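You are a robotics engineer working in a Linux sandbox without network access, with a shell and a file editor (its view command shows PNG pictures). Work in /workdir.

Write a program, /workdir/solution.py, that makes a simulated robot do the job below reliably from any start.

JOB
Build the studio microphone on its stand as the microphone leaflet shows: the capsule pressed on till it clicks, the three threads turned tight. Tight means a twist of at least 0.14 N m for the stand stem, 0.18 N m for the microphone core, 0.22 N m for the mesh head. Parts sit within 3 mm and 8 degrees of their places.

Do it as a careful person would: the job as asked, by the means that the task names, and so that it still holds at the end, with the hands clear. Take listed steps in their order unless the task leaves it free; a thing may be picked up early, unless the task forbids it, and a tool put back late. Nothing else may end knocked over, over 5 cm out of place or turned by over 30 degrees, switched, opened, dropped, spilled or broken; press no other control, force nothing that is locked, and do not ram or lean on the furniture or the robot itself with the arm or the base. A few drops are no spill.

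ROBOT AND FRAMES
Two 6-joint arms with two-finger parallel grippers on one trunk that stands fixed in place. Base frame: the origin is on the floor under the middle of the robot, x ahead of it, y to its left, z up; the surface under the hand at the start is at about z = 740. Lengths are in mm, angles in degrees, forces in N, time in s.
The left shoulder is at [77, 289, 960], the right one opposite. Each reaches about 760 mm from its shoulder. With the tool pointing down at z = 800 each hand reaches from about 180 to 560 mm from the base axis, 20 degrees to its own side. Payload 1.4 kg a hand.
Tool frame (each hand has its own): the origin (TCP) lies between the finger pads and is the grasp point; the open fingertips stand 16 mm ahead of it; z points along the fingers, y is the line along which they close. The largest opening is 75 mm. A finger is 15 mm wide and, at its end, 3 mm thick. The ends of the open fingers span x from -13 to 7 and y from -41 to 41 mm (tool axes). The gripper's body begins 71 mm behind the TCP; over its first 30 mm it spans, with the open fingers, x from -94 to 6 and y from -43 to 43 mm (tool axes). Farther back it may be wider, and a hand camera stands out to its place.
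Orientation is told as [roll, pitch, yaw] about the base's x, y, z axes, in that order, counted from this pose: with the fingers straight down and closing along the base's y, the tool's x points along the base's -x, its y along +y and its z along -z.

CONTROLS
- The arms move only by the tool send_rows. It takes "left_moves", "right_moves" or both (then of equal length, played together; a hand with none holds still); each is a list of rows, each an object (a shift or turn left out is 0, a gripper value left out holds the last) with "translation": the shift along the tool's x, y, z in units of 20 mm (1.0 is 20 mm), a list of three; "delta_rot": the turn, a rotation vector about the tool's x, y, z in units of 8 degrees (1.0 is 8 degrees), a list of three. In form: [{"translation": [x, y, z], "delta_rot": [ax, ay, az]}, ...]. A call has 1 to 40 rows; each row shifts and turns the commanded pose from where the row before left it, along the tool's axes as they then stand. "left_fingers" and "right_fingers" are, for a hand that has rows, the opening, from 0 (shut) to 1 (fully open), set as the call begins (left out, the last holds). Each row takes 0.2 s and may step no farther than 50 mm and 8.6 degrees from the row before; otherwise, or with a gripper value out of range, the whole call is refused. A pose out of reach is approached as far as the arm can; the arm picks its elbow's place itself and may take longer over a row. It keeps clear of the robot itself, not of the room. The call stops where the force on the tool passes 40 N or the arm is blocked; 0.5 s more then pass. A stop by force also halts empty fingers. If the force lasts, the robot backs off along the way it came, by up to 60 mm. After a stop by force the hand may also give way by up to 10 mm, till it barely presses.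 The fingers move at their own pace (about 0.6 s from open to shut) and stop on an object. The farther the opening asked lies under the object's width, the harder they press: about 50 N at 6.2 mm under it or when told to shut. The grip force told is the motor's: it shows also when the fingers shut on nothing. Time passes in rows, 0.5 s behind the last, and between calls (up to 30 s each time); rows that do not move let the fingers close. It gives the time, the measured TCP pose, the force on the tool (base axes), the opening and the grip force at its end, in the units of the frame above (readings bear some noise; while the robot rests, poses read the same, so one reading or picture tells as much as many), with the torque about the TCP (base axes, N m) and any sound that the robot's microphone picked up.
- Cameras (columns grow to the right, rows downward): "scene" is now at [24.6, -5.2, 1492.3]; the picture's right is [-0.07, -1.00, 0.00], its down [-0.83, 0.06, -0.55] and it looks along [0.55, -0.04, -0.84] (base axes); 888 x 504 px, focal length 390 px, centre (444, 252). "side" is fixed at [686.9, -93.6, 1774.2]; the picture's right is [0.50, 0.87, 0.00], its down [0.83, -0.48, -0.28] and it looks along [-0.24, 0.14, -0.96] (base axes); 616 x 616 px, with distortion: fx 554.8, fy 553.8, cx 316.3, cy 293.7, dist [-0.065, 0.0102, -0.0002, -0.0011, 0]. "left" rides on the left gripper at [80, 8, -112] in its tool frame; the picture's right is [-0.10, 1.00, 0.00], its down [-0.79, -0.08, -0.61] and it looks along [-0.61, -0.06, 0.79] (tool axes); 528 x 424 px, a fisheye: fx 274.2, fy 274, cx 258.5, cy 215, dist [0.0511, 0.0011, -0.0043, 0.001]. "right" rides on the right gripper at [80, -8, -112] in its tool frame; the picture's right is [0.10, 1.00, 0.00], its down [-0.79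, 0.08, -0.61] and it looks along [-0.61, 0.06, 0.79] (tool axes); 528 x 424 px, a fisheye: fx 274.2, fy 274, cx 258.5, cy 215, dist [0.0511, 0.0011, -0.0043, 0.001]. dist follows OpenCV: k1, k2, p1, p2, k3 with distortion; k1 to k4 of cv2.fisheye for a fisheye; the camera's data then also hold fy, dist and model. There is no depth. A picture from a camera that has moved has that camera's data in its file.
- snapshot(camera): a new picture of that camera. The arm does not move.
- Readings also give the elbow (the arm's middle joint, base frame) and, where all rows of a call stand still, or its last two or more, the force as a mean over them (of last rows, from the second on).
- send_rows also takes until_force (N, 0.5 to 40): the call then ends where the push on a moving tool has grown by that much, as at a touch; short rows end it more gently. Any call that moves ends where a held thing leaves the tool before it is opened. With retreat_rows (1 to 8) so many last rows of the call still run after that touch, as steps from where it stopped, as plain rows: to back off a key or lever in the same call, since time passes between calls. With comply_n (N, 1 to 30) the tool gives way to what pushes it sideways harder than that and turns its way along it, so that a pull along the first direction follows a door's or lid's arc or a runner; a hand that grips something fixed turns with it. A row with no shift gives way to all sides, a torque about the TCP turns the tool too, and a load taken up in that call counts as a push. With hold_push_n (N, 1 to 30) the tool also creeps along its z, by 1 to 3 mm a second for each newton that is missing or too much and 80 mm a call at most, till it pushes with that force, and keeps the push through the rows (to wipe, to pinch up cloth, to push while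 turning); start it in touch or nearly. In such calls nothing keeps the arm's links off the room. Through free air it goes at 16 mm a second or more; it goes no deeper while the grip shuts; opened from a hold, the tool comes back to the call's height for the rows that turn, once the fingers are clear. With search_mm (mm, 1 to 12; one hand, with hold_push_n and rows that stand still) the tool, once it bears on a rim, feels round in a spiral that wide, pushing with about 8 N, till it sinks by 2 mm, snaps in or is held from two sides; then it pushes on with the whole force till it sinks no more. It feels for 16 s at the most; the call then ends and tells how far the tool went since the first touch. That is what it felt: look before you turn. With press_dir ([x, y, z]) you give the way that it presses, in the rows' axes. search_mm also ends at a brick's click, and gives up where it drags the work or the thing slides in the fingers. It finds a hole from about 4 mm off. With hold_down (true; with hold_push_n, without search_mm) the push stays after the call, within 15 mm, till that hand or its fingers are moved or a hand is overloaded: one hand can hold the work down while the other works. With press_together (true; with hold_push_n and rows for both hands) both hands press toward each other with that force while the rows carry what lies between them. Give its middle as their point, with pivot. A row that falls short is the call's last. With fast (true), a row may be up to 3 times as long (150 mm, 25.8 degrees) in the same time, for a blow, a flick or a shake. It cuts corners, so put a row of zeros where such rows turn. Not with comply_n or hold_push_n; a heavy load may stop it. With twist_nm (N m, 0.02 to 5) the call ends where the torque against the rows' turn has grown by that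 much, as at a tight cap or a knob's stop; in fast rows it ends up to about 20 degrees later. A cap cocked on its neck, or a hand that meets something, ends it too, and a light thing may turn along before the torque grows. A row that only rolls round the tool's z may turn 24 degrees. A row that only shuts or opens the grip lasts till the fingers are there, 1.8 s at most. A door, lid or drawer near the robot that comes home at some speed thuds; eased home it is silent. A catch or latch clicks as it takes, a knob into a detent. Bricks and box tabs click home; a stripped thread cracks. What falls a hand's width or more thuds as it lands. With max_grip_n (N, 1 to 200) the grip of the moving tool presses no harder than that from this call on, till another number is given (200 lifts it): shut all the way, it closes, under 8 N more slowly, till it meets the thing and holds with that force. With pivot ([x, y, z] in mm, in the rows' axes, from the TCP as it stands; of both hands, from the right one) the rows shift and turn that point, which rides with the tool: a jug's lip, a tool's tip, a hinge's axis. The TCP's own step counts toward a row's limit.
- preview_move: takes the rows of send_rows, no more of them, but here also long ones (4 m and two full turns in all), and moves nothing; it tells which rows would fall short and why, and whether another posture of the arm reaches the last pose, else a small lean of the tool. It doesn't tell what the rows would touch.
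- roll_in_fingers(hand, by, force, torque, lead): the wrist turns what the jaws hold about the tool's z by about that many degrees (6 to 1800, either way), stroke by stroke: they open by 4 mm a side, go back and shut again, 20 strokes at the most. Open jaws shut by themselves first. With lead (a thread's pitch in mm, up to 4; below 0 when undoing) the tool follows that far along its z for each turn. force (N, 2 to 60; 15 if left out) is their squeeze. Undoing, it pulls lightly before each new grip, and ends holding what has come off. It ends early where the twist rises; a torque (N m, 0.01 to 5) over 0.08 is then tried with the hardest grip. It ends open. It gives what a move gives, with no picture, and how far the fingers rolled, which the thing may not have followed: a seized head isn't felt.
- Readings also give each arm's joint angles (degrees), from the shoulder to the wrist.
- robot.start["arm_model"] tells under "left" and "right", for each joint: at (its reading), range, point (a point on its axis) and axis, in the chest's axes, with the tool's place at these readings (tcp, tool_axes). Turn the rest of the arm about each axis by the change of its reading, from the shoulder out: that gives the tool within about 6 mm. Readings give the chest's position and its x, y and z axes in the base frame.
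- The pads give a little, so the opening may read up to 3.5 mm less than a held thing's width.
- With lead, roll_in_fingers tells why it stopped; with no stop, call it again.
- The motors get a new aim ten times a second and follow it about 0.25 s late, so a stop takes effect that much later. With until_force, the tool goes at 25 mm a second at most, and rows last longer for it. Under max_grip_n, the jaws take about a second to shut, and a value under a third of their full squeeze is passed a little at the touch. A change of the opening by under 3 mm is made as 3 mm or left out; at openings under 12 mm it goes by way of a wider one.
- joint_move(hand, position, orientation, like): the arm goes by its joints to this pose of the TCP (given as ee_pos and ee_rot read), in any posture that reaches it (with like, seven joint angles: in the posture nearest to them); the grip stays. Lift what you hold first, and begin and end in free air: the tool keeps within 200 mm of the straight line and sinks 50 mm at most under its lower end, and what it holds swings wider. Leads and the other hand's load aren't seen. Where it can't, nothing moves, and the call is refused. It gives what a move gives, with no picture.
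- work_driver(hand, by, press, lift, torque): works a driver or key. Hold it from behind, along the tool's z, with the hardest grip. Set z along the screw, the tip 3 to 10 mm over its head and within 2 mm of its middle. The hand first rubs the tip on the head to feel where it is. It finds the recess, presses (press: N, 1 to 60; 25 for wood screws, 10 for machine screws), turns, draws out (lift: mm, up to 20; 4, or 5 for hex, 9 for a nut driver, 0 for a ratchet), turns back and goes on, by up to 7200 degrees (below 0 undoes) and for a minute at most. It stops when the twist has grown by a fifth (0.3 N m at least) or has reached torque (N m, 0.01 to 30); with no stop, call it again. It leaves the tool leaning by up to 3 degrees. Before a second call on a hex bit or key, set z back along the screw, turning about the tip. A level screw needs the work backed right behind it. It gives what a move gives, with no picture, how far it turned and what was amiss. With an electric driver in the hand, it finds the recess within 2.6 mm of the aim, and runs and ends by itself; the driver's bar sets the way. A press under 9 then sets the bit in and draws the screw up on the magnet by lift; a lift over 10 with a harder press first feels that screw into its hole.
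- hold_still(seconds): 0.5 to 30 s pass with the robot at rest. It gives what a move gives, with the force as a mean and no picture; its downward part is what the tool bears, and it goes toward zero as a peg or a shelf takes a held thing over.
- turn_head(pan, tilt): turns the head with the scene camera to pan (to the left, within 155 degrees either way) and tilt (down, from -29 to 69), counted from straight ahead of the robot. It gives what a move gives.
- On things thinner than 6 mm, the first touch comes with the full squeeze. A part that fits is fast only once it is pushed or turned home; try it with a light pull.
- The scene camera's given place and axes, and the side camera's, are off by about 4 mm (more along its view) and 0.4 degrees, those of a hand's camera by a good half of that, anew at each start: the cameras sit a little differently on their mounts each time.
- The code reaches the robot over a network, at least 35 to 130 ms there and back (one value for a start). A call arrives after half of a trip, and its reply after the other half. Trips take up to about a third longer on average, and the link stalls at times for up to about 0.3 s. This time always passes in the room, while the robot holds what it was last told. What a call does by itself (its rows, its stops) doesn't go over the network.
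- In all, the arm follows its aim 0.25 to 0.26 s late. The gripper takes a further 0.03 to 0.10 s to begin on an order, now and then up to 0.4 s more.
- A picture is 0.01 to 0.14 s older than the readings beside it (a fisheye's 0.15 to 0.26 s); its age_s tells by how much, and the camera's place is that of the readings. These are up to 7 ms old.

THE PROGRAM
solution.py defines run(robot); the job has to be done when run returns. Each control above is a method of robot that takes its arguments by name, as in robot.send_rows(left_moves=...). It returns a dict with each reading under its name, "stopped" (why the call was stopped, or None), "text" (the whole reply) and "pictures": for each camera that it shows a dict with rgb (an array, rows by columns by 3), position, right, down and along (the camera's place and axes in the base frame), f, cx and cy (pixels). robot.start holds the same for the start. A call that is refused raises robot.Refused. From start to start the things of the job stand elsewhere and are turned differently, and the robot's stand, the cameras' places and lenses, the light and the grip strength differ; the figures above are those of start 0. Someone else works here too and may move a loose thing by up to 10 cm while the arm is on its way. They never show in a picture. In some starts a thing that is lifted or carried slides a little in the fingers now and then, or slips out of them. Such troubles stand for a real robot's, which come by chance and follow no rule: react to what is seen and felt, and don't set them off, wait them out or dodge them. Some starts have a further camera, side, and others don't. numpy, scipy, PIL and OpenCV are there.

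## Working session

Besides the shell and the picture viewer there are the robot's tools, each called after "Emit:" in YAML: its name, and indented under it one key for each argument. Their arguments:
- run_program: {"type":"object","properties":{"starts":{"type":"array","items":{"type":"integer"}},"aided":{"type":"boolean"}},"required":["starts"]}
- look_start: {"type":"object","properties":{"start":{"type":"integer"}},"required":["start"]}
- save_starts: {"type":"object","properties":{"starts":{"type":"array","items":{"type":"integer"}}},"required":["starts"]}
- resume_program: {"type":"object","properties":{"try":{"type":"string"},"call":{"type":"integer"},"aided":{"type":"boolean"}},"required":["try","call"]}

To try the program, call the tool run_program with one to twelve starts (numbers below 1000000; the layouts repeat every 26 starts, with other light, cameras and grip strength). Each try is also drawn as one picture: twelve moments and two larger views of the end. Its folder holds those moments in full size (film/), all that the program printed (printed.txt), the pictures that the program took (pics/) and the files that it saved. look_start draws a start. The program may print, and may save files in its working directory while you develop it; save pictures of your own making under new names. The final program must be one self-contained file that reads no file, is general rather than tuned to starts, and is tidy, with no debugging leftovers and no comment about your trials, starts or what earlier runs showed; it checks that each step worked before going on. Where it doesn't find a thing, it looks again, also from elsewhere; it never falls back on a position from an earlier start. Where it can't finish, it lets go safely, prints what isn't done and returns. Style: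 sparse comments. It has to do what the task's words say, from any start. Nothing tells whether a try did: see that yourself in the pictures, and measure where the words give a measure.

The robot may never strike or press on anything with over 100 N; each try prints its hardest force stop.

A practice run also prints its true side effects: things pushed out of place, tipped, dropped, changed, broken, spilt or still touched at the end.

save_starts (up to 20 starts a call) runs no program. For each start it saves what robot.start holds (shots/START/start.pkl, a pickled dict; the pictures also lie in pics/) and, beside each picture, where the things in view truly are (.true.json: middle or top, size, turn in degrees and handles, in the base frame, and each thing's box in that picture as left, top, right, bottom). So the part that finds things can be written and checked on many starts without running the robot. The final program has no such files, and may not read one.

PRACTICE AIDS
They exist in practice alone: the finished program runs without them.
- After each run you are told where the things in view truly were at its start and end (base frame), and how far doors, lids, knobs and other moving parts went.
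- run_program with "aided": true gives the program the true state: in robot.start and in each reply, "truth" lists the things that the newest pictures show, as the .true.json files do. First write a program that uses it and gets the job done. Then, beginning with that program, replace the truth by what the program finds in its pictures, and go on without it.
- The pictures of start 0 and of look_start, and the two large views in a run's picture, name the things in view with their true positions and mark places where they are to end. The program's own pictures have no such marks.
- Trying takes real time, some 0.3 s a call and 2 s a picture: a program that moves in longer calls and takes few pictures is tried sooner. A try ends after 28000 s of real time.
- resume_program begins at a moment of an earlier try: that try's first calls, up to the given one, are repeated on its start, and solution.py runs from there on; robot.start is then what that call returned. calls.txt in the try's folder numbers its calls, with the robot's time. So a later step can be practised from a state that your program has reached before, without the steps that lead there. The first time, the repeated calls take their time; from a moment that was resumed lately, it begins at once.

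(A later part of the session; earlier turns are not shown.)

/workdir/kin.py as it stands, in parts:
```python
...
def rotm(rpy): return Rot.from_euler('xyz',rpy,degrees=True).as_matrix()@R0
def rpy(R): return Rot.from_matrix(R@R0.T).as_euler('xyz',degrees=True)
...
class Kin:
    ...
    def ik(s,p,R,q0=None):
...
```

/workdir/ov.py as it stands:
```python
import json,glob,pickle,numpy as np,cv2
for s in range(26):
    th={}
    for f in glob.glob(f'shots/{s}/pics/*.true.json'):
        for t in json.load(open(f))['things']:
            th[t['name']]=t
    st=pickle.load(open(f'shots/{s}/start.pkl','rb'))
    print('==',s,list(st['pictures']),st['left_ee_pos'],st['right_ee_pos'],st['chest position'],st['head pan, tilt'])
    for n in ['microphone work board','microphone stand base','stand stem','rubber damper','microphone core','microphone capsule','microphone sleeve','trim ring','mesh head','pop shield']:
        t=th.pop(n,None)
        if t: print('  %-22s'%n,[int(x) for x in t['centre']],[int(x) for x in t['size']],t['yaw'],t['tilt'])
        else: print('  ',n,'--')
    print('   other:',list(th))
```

Emit:
run_program:
  starts: [2]
  aided: true

```text
start 2: the program ran to its end; ended at 34 s after 49 calls; force stops 0; side effects: mic shield is still touched; picture: runs/005_start2/film.png
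truly, at the start (base frame, mm): rubber damper middle [277.0, 265.0, 753.0], turned -80.0 degrees; microphone sleeve middle [502.0, 330.0, 776.0], turned -23.0 degrees; trim ring middle [289.0, -205.0, 756.0], turned 144.0 degrees; pop shield middle [492.0, -210.0, 852.0], turned -90.0 degrees; stand stem middle [309.0, 363.0, 752.0], turned 116.0 degrees; microphone core middle [400.0, 325.0, 770.0], turned -153.0 degrees; microphone capsule middle [472.0, 147.0, 762.0], turned 98.0 degrees; mesh head middle [511.0, -129.0, 775.0], turned 101.0 degrees; microphone stand base middle [430.0, 30.0, 768.0], turned -90.0 degrees; microphone work board middle [420.0, 30.0, 754.0], turned -90.0 degrees; folded orange t-shirt middle [413.0, -410.0, 771.0], turned -89.0 degrees
truly, at the end (base frame, mm): rubber damper middle [277.0, 265.0, 753.0], turned -80.0 degrees; microphone sleeve middle [504.0, 330.0, 776.0], turned -24.0 degrees; trim ring middle [289.0, -205.0, 756.0], turned 144.0 degrees; pop shield middle [496.0, -216.0, 852.0], turned -90.0 degrees; stand stem middle [309.0, 363.0, 752.0], turned 116.0 degrees; microphone core middle [462.0, 334.0, 770.0], turned 15.0 degrees; microphone capsule middle [472.0, 147.0, 762.0], turned 98.0 degrees; mesh head middle [511.0, -129.0, 775.0], turned 101.0 degrees; microphone stand base middle [430.0, 30.0, 768.0], turned -90.0 degrees; microphone work board middle [420.0, 30.0, 754.0], turned -90.0 degrees; folded orange t-shirt middle [423.0, -406.0, 750.0], turned -91.0 degrees; folded orange t-shirt middle [413.0, -410.0, 771.0], turned -89.0 degrees; card tray middle [665.0, -445.0, 762.0], turned -90.0 degrees; orange t-shirt middle [665.0, -456.0, 778.0], its own corners (two of the hem, then the upper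 outer ends) [[653.0, -475.0, 745.0], [662.0, -423.0, 746.0], [636.0, -367.0, 745.0], [726.0, -505.0, 745.0]], the middle of its top edge [658.0, -430.0, 813.0], 18% lying open; preamp leaflet middle [874.0, -270.0, 873.0], turned -90.0 degrees; yellow block middle [465.0, 758.0, 752.0], turned -86.0 degrees
, -2.0] [20.1, 73.8, 0.0, 25.9, 13.1, 108.1, 6.9]
[760, 200, 930] [0, -70, 0] [761.5, 200.4, 935.1] [-1.1, -71.0, 1.3] [10.1, 59.8, 0.0, 52.6, -3.1, 99.7, 3.8]
[760, 300, 930] [0, -70, 0] [757.8, 305.5, 918.3] [-0.5, -68.9, 1.3] [-0.4, 57.8, 0.0, 58.5, -5.2, 90.3, 0.3]
[750, 300, 850] [0, -70, 0] [750.8, 303.0, 858.2] [-0.7, -70.4, 1.2] [-0.2, 61.1, 0.0, 68.0, -19.4, 90.2, 0.3]
[750, 200, 850] [0, -70, 0] [748.7, 194.1, 851.7] [-0.3, -70.2, -0.5] [10.7, 63.7, 0.0, 63.9, -17.5, 99.3, 3.5]
[750, 100, 850] [0, -70, 0] [750.7, 95.3, 857.6] [-0.9, -70.7, 0.2] [20.3, 71.8, 0.0, 46.4, -7.7, 108.3, 7.0]
[600, 220, 980] [0, -45, 0] [605.5, 219.6, 981.6] [-0.1, -46.7, 0.3] [10.0, 31.0, 0.0, 74.3, 28.4, 97.4, 7.1]
[400, 30, 860] [0, -30, -30] [401.7, 29.0, 860.4] [0.0, -30.3, -30.0] [39.4, 24.0, 0.0, 105.9, 20.2, 94.8, 8.2]
[400, 30, 830] [0, -50, -35] [401.8, 29.6, 829.7] [-0.3, -49.9, -34.7] [39.3, 20.7, 0.0, 131.5, -22.1, 93.3, 3.0]
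[430, 30, 830] [0, -20, -35] [427.1, 29.5, 830.3] [0.1, -20.0, -35.2] [36.5, 38.0, 0.0, 88.4, 33.6, 90.6, 1.2]
[400, 325, 860] [0, 0, 0] [403.5, 324.4, 858.5] [0.2, -0.3, 0.3] [-3.5, 29.8, 0.0, 94.8, 55.1, 90.2, -3.3]
[400, 325, 815] [0, 0, 0] [400.4, 326.0, 817.3] [0.3, -0.1, 0.2] [-3.8, 33.2, 0.0, 99.8, 46.9, 90.3, -3.5]
[400, 325, 815] [0, -30, 0] [401.8, 324.7, 815.0] [0.3, -29.8, -0.2] [-4.6, 12.6, 0.0, 134.3, 3.4, 87.9, -4.2]
[309, 363, 800] [0, 0, 0] [307.8, 361.5, 800.4] [-0.3, -0.2, 0.0] [-12.1, 19.7, 0.0, 125.7, 34.4, 89.6, -12.1]
[309, 363, 800] [0, 0, 70] [309.7, 362.0, 799.3] [0.2, 0.2, 69.6] [-21.3, 17.8, 0.0, 128.9, 33.5, 90.0, 48.3]
[472, 147, 810] [0, -20, -20] [470.2, 146.5, 812.2] [0.1, -20.3, -19.9] [20.6, 35.8, 0.0, 96.6, 27.2, 90.4, 0.7]
[502, 330, 830] [0, -20, 0] [502.0, 332.4, 826.3] [0.1, -20.0, 0.4] [-4.3, 35.7, 0.0, 93.3, 31.0, 88.8, -3.7]
[300, 450, 1000] [0, 0, 0] [301.1, 448.8, 999.8] [0.5, -0.3, 0.1] [-27.4, 10.5, 0.0, 88.5, 80.5, 90.3, -27.3]
[400, -200, 950] [0, -20, 0] [401.1, -200.9, 953.4] [0.4, -20.2, -0.2] [16.8, 9.5, 0.0, 100.1, 50.8, 95.4, 16.0]
[440, -210, 830] [0, -30, 0] [441.7, -207.1, 833.2] [0.5, -30.4, 0.0] [15.2, 19.0, 0.0, 120.3, 11.1, 97.2, 13.3]
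[440, -210, 930] [0, -60, 0] [442.2, -210.0, 929.8] [0.9, -59.5, -0.8] [18.8, -4.7, 0.0, 140.0, -13.5, 105.9, 10.2]
[440, -129, 930] [0, -30, 0] [439.0, -131.2, 930.6] [-0.1, -30.4, -0.1] [26.9, 15.9, 0.0, 99.8, 36.8, 103.4, 23.8]
[490, -129, 830] [0, -30, 20] [489.7, -120.4, 838.3] [0.6, -30.9, 20.5] [22.7, 31.4, 0.0, 100.3, 17.4, 90.6, 1.9]
```

```bash
cd /workdir && cat > mont.py <<'E'
import cv2,numpy as np,glob,sys,os
def mont(files,out,cols=3,sc=1.2,flip=True,crop=None):
    ims=[]
    for f in files:
        im=cv2.imread(f)
        if flip and ('left' in f or 'right' in f): im=im[::-1,::-1]
        if crop: im=im[crop[1]:crop[3],crop[0]:crop[2]]
        im=cv2.resize(im,None,fx=sc,fy=sc,interpolation=cv2.INTER_CUBIC)
        cv2.putText(im,os.path.basename(f)[:-4],(4,14),0,.5,(0,255,255),1); ims.append(im)
    h=max(i.shape[0] for i in ims); w=max(i.shape[1] for i in ims)
    ims=[np.pad(i,((0,h-i.shape[0]),(0,w-i.shape[1]),(0,0))) for i in ims]
    while len(ims)%cols: ims.append(np.zeros_like(ims[0]))
    cv2.imwrite(out,np.vstack([np.hstack(ims[i:i+cols]) for i in range(0,len(ims),cols)]))
E
python3 -c "
from mont import *
f=sorted(glob.glob('runs/005_start2/pics/*.png'))[4:]
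print([os.path.basename(x) for x in f])
mont(f[:9],'pics/a.png',3,1.2)
mont(f[9:],'pics/b.png',4,.9)"
```

```text
['004_left.png', '007_left.png', '009_left.png', '011_left.png', '013_left.png', '015_left.png', '018_left.png', '020_left.png', '023_left.png', '025_left.png', '028_left.png', '030_left.png', '032_left.png', '035_left.png', '037_left.png', '039_left.png', '041_left.png', '044_left.png', '047_right.png', '049_right.png', '052_right.png', '055_right.png']
```

View /workdir/pics/a.png

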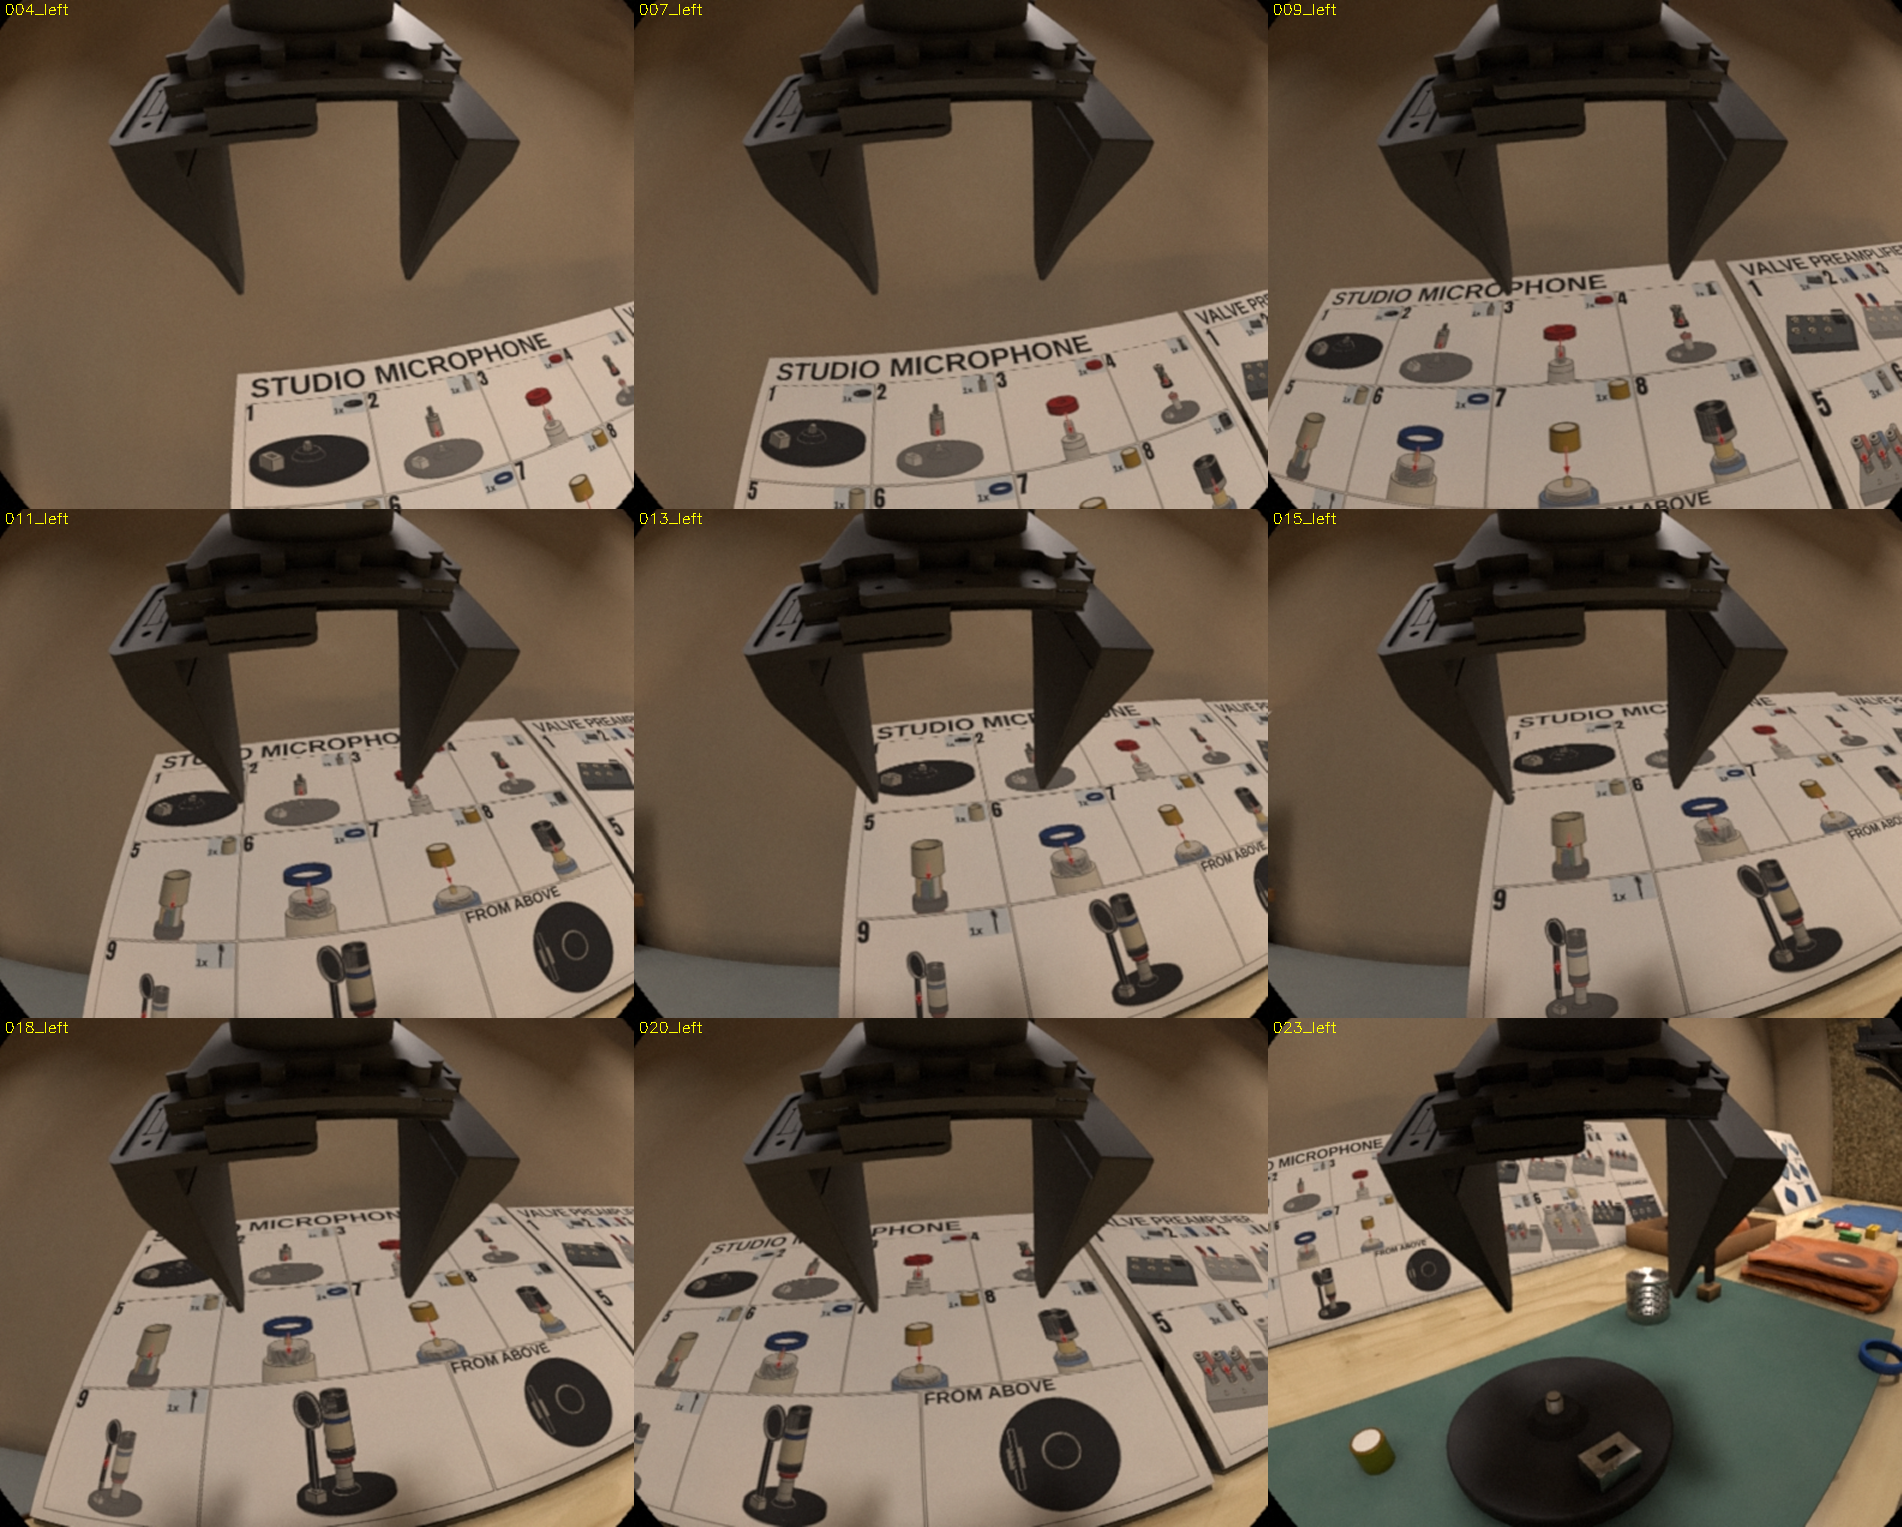

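View /workdir/pics/b.png

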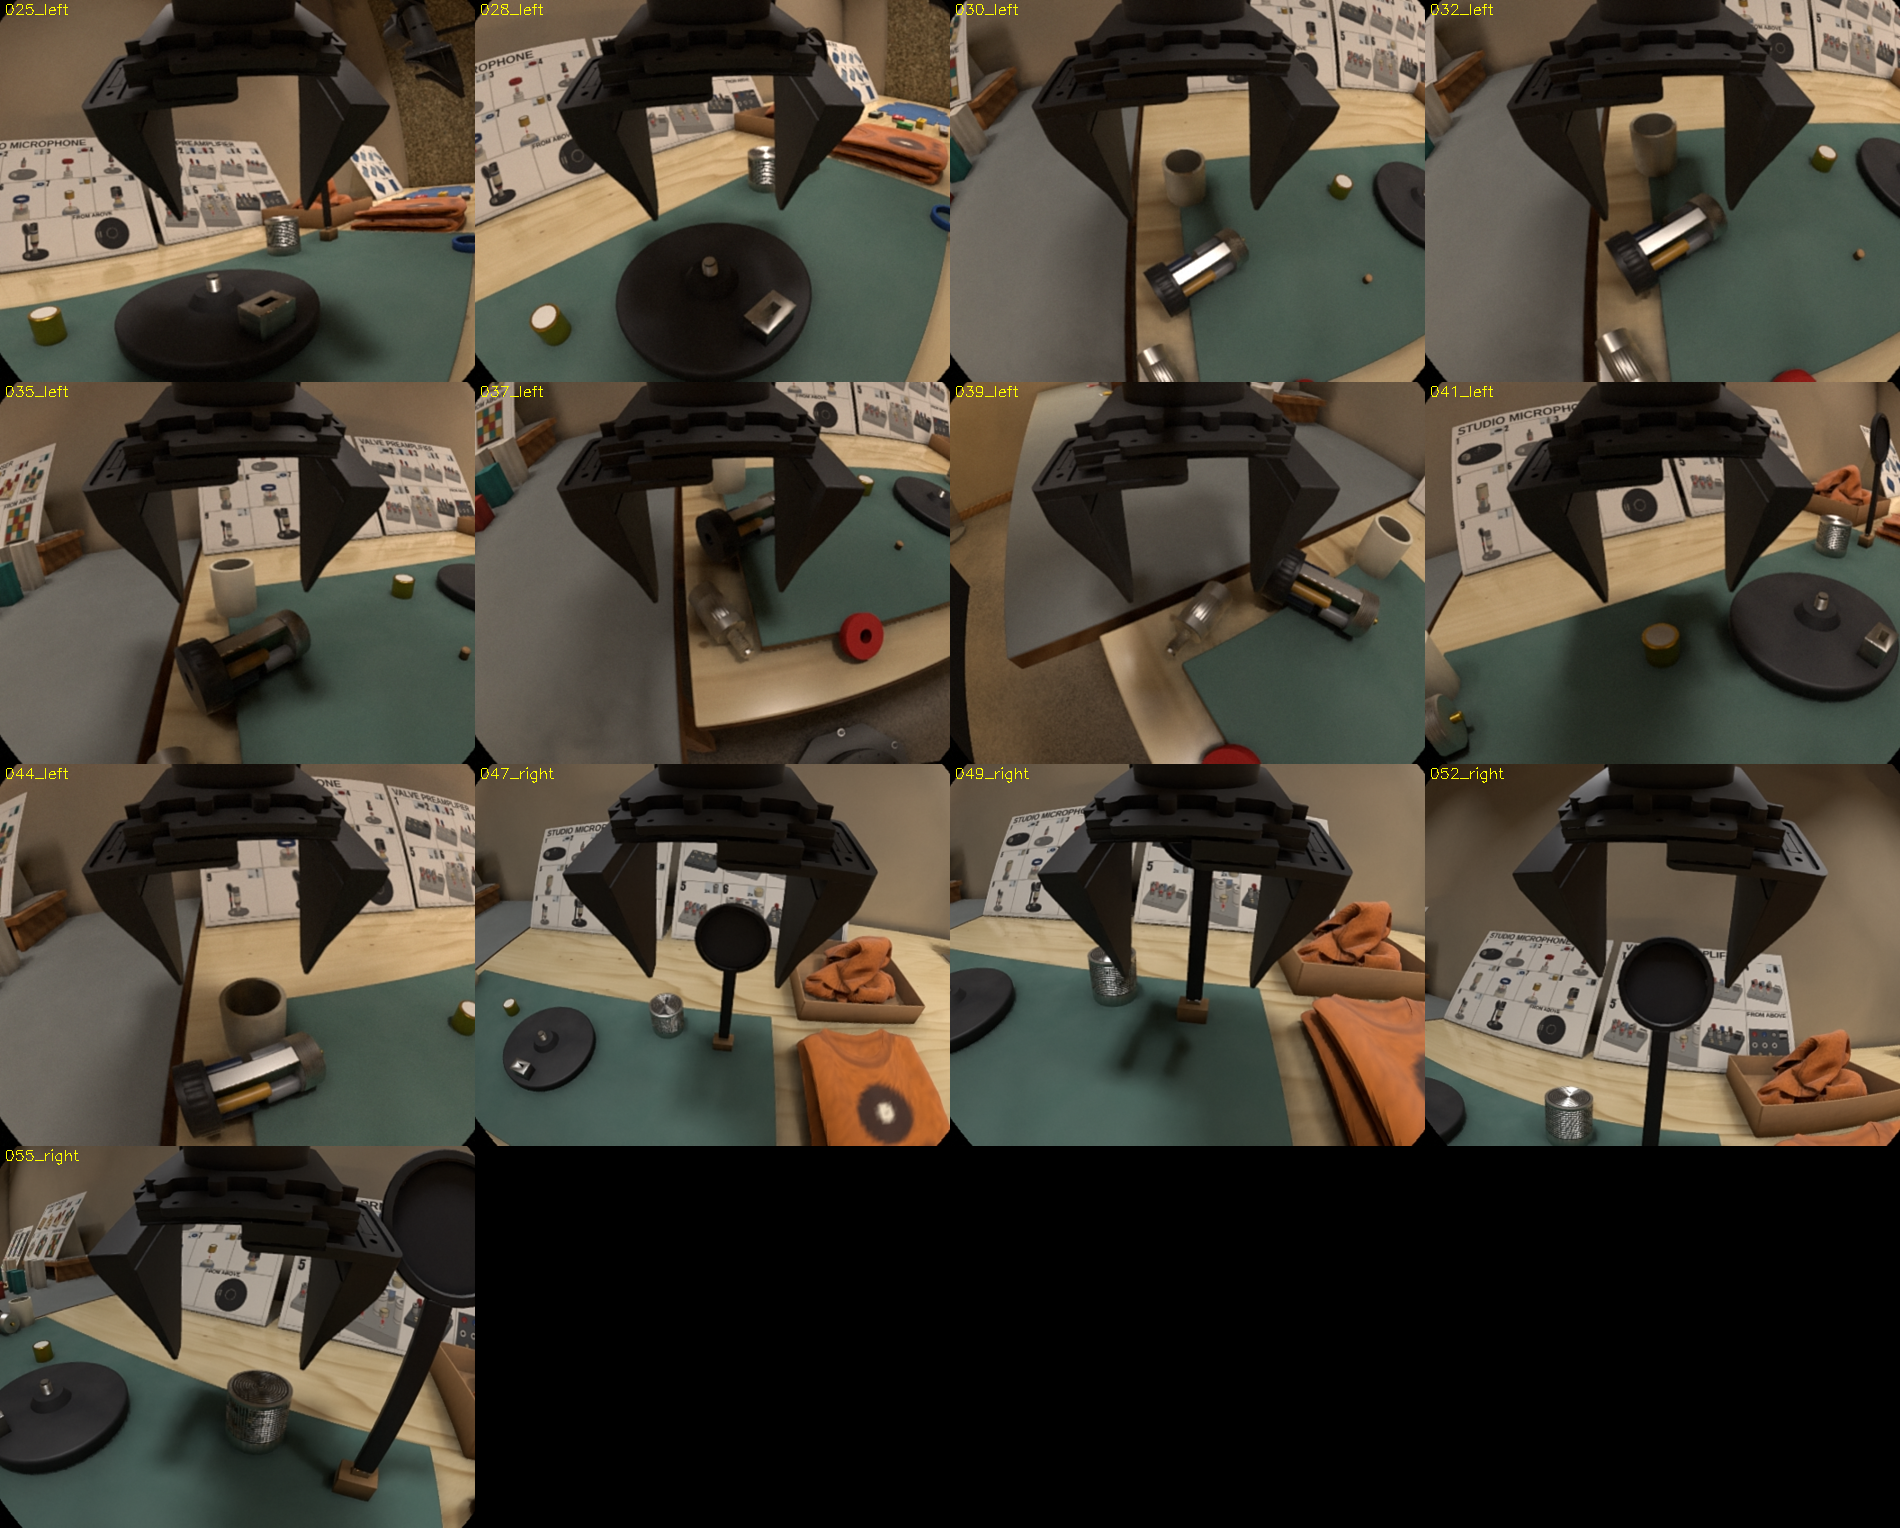

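```bash
cd /workdir && cat >> mont.py <<'E'
def zoom(items,out,cols=3,size=600,gain=1.0):
    ims=[]
    for f,(x,y,w) in items:
        im=cv2.imread(f)
        if 'left' in f or 'right' in f: im=im[::-1,::-1]
        im=cv2.getRectSubPix(np.ascontiguousarray(im),(w,w),(x,y))
        im=cv2.resize(im,(size,size),interpolation=cv2.INTER_CUBIC)
        im=(255*(im/255.)**(1/gain)).astype(np.uint8)
        cv2.putText(im,os.path.basename(f)[:-4],(4,14),0,.5,(0,255,255),1); ims.append(im)
    while len(ims)%cols: ims.append(np.zeros_like(ims[0]))
    cv2.imwrite(out,np.vstack([np.hstack(ims[i:i+cols]) for i in range(0,len(ims),cols)]))
E
python3 -c "
from mont import *
d='runs/005_start2/pics/'
zoom([(d+'004_left.png',(365,365,90)),(d+'007_left.png',(355,355,80)),(d+'007_left.png',(445,325,80)),(d+'011_left.png',(145,330,80)),(d+'011_left.png',(257,325,80)),(d+'018_left.png',(285,360,130)),(d+'032_left.png',(265,272,150)),(d+'037_left.png',(275,255,110)),(d+'039_left.png',(275,262,110)),(d+'044_left.png',(275,330,200)),(d+'025_left.png',(270,335,130)),(d+'055_right.png',(287,293,120))],'pics/a.png',4,450,1.4)"
```

```text
(no output)
```

View /workdir/pics/a.png

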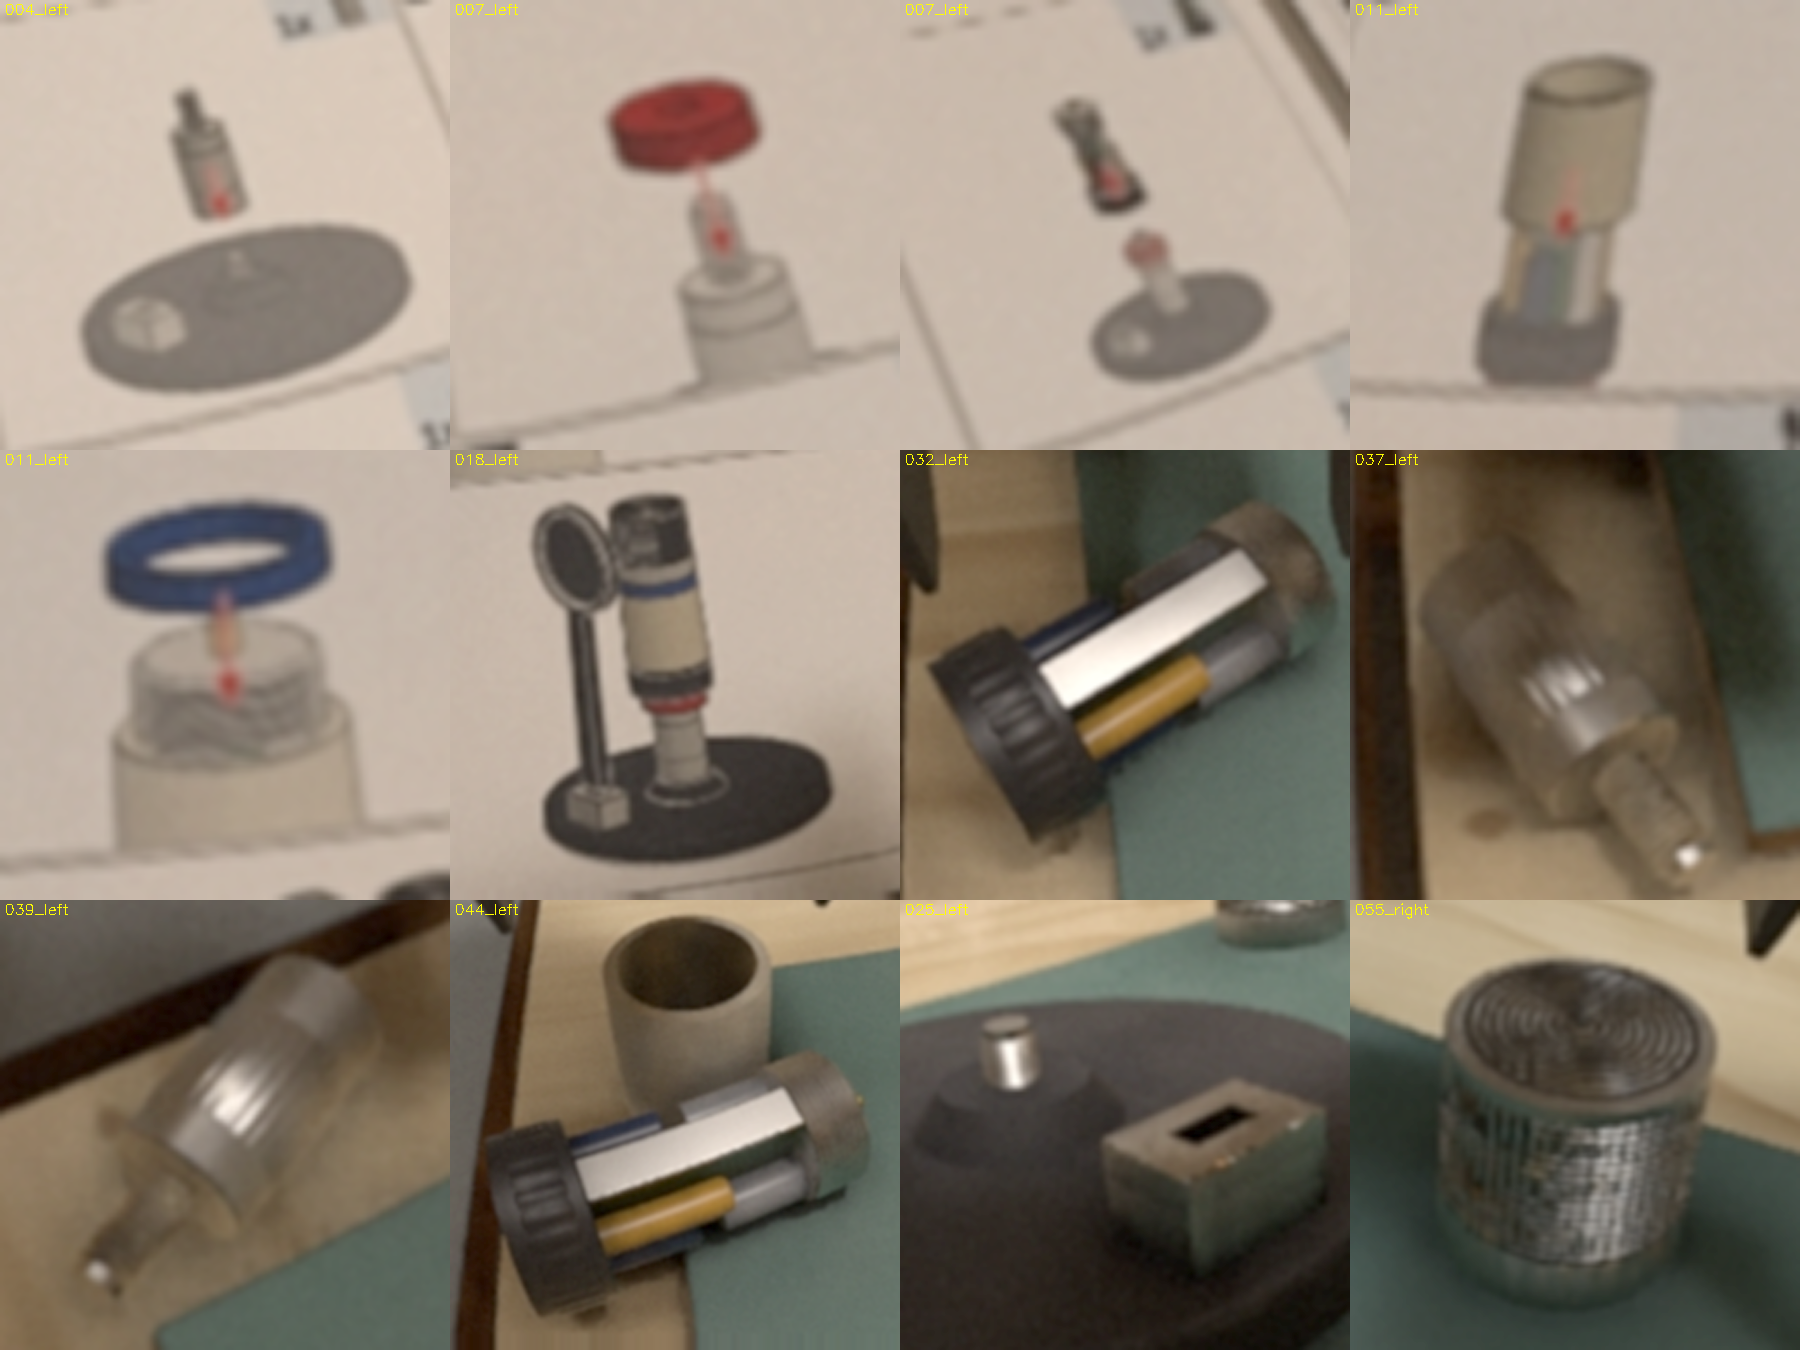

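```bash
cd /workdir
cat > solution.py <<'E'
import numpy as np, pickle, os, sys
sys.path.insert(0,'/workdir')
from kin import *
np.set_printoptions(precision=2,suppress=True,linewidth=200)
def run(robot):
    K={h:Kin(robot.start,h) for h in('left','right')}
    h='left'; log=[]
    robot.joint_move(hand='right',position=[280,-450,1000],orientation=[0,0,0])
    p=np.array([430,30,900.]); R=rotm([0,-45,-35])
    r=robot.joint_move(hand=h,position=list(p),orientation=list(rpy(R)))
    def show(r,tag):
        pm=np.array(r[h+'_ee_pos']); Rm=rotm(r[h+'_ee_rot'])
        qc,_=K[h].ik(p,R); qm,_=K[h].ik(pm,Rm)
        print(tag,r['time'],'err',pm-p,'dq',qm-qc,'F',r[h+'_wrist_force'],r[h+'_moment'],r['stopped'])
        log.append((p.copy(),R.copy(),{k:v for k,v in r.items() if k!='pictures'}))
    show(r,'jm'); print(r['truth'])
    show(robot.hold_still(seconds=1),'hold')
    show(robot.send_rows(left_moves=[{}]),'zero')
    for ax in range(3):
        for d in [2]*5+[-2]*10+[2]*5:
            dv=np.zeros(3); dv[ax]=d
            p=p+dv
            show(robot.send_rows(left_moves=[{'translation':list(R.T@dv/20)}]),f'{ax} {d}')
    for ax in range(3):
        for d in [20,-20,-20,20]:
            dv=np.zeros(3); dv[ax]=d
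            p=p+dv
            show(robot.send_rows(left_moves=[{'translation':list(R.T@dv/40)}]*2),f'{ax} {d}')
    print(robot.preview_move(left_moves=[{'translation':[0,0,1]}])['text'])
    pickle.dump(log,open('log.pkl','wb'))
E
```

```text
(no output)
```

Emit:
run_program:
  starts: [2]
  aided: true

```text
start 2: the program ran to its end; ended at 68 s after 77 calls; force stops 0; side effects: none; picture: runs/006_start2/film.png
truly, at the start (base frame, mm): rubber damper middle [277.0, 265.0, 753.0], turned -80.0 degrees; microphone sleeve middle [502.0, 330.0, 776.0], turned -23.0 degrees; trim ring middle [289.0, -205.0, 756.0], turned 144.0 degrees; pop shield middle [492.0, -210.0, 852.0], turned -90.0 degrees; stand stem middle [309.0, 363.0, 752.0], turned 116.0 degrees; microphone core middle [400.0, 325.0, 770.0], turned -153.0 degrees; microphone capsule middle [472.0, 147.0, 762.0], turned 98.0 degrees; mesh head middle [511.0, -129.0, 775.0], turned 101.0 degrees; microphone stand base middle [430.0, 30.0, 768.0], turned -90.0 degrees; microphone work board middle [420.0, 30.0, 754.0], turned -90.0 degrees; folded orange t-shirt middle [413.0, -410.0, 771.0], turned -89.0 degrees
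truly, at the end (base frame, mm): rubber damper middle [277.0, 265.0, 753.0], turned -80.0 degrees; microphone sleeve middle [502.0, 330.0, 776.0], turned -23.0 degrees; trim ring middle [289.0, -205.0, 756.0], turned 144.0 degrees; pop shield middle [492.0, -210.0, 852.0], turned -90.0 degrees; stand stem middle [309.0, 363.0, 752.0], turned 116.0 degrees; microphone core middle [400.0, 325.0, 770.0], turned -153.0 degrees; microphone capsule middle [472.0, 147.0, 762.0], turned 98.0 degrees; mesh head middle [511.0, -129.0, 775.0], turned 101.0 degrees; microphone stand base middle [430.0, 30.0, 768.0], turned -90.0 degrees; microphone work board middle [420.0, 30.0, 754.0], turned -90.0 degrees; folded orange t-shirt middle [413.0, -410.0, 771.0], turned -89.0 degrees; folded orange t-shirt middle [423.0, -406.0, 750.0], turned -91.0 degrees; earplug case middle [430.0, -695.0, 749.0], turned -2.0 degrees; orange t-shirt middle [665.0, -456.0, 778.0], its own corners (two of the hem, then the upper outer ends) [[653.0, -475.0, 745.0], [662.0, -423.0, 746.0], [636.0, -367.0, 745.0], [726.0, -505.0, 745.0]], the middle of its top edge [658.0, -430.0, 813.0], 18% lying open
 [-2.9, 1.9, 1.5] [0.08, 0.1, -0.06] None
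2 -2 48.5 err [-0.3 -0.7  3.4] dq [ 0.07 -0.4  -0.21  0.41 -0.05  0.05] F [0.3, 0.7, 1.4] [0.0, 0.05, -0.02] None
2 -2 49.3 err [-0.2 -0.7  3.3] dq [ 0.06 -0.38 -0.22  0.39 -0.05  0.04] F [1.2, 0.0, 0.6] [0.01, 0.05, 0.02] None
2 -2 50.1 err [-0.9 -1.3  3.4] dq [ 0.18 -0.43 -0.17  0.4  -0.04  0.05] F [3.6, -1.1, 1.2] [0.11, 0.06, -0.04] None
2 -2 51.0 err [-0.7 -0.8  3.1] dq [ 0.12 -0.39 -0.22  0.5  -0.01  0.08] F [0.2, 0.3, 1.2] [0.01, 0.03, 0.04] None
2 2 51.8 err [-0.5 -1.3  1. ] dq [ 0.16 -0.12  0.03 -0.11  0.02  0.11] F [0.0, 0.0, -0.6] [0.0, -0.06, 0.0] None
2 2 52.6 err [-0.5 -0.2 -1.4] dq [ 0.03  0.09  0.24 -0.33 -0.08  0.02] F [0.0, 0.4, -0.5] [-0.03, -0.03, 0.01] None
2 2 53.5 err [-0.4  0.1 -3. ] dq [ 0.    0.28  0.34 -0.51 -0.03  0.07] F [-0.6, 0.6, -0.8] [-0.01, -0.04, 0.01] None
2 2 54.3 err [-0.3  0.1 -4.5] dq [-0.01  0.49  0.38 -0.67 -0.04  0.07] F [-0.6, -0.4, -0.6] [-0.01, -0.01, 0.03] None
2 2 55.1 err [-0.3  0.6 -4.1] dq [-0.07  0.43  0.29 -0.42 -0.09  0.03] F [0.2, -0.3, -1.2] [-0.07, -0.08, 0.04] None
0 20 56.1 err [ 0.7 -0.8 -0.1] dq [ 0.06  0.12 -0.02 -0.3   0.11  0.11] F [-4.0, 2.1, -0.3] [-0.03, 0.0, 0.05] None
0 -20 57.2 err [ 2.  -0.3  0.1] dq [-0.24  0.43 -0.72  0.48 -0.41 -0.31] F [4.8, -3.3, 0.0] [0.09, 0.05, -0.05] None
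0 -20 58.2 err [ 1.4  0.5 -1.7] dq [-0.31  0.51 -0.45  0.33 -0.47 -0.34] F [2.1, -1.7, 0.1] [0.0, 0.01, -0.07] None
0 20 59.2 err [-1.4 -0.8  1.7] dq [ 0.21 -0.39  0.2  -0.01  0.12  0.21] F [-5.8, 3.8, -1.5] [-0.04, -0.09, 0.04] None
1 20 60.3 err [-1.3 -0.1 -1.7] dq [ 0.16  0.15 -0.    0.25  0.19  0.18] F [3.2, -2.4, -0.1] [0.04, 0.03, 0.03] None
1 -20 61.3 err [-0.4  1.   1.4] dq [-0.15 -0.41  0.31 -0.11 -0.28 -0.18] F [-0.6, 1.0, 1.3] [0.01, 0.03, -0.05] None
1 -20 62.3 err [0.5 0.9 0.6] dq [-0.21 -0.19  0.23 -0.26 -0.31 -0.23] F [-2.1, 1.6, -0.3] [-0.02, -0.04, -0.02] None
1 20 63.4 err [ 0.7 -0.9 -0.9] dq [ 0.07  0.49 -0.67  0.58  0.11  0.13] F [1.6, -2.2, 0.4] [0.02, 0.02, 0.01] None
2 20 64.4 err [-0.3 -0.2 -4.1] dq [ 0.07  0.47  0.22 -0.39  0.12  0.13] F [0.2, 0.7, -1.4] [-0.02, -0.02, 0.02] None
2 -20 65.4 err [ 0.2 -0.7  3. ] dq [ 0.09 -0.27 -0.28  0.35  0.14  0.13] F [-0.4, -0.4, 2.3] [0.04, 0.05, 0.04] None
2 -20 66.5 err [-0.7 -0.6  3.2] dq [ 0.14 -0.44 -0.17  0.52  0.1   0.1 ] F [0.3, 0.0, 1.3] [0.09, 0.06, 0.03] None
2 20 67.5 err [-2.5 -0.6 -3.2] dq [ 0.28  0.13  0.46 -0.29  0.12  0.13] F [0.5, 0.1, -0.8] [-0.01, 0.0, -0.01] None
every row is in reach
```

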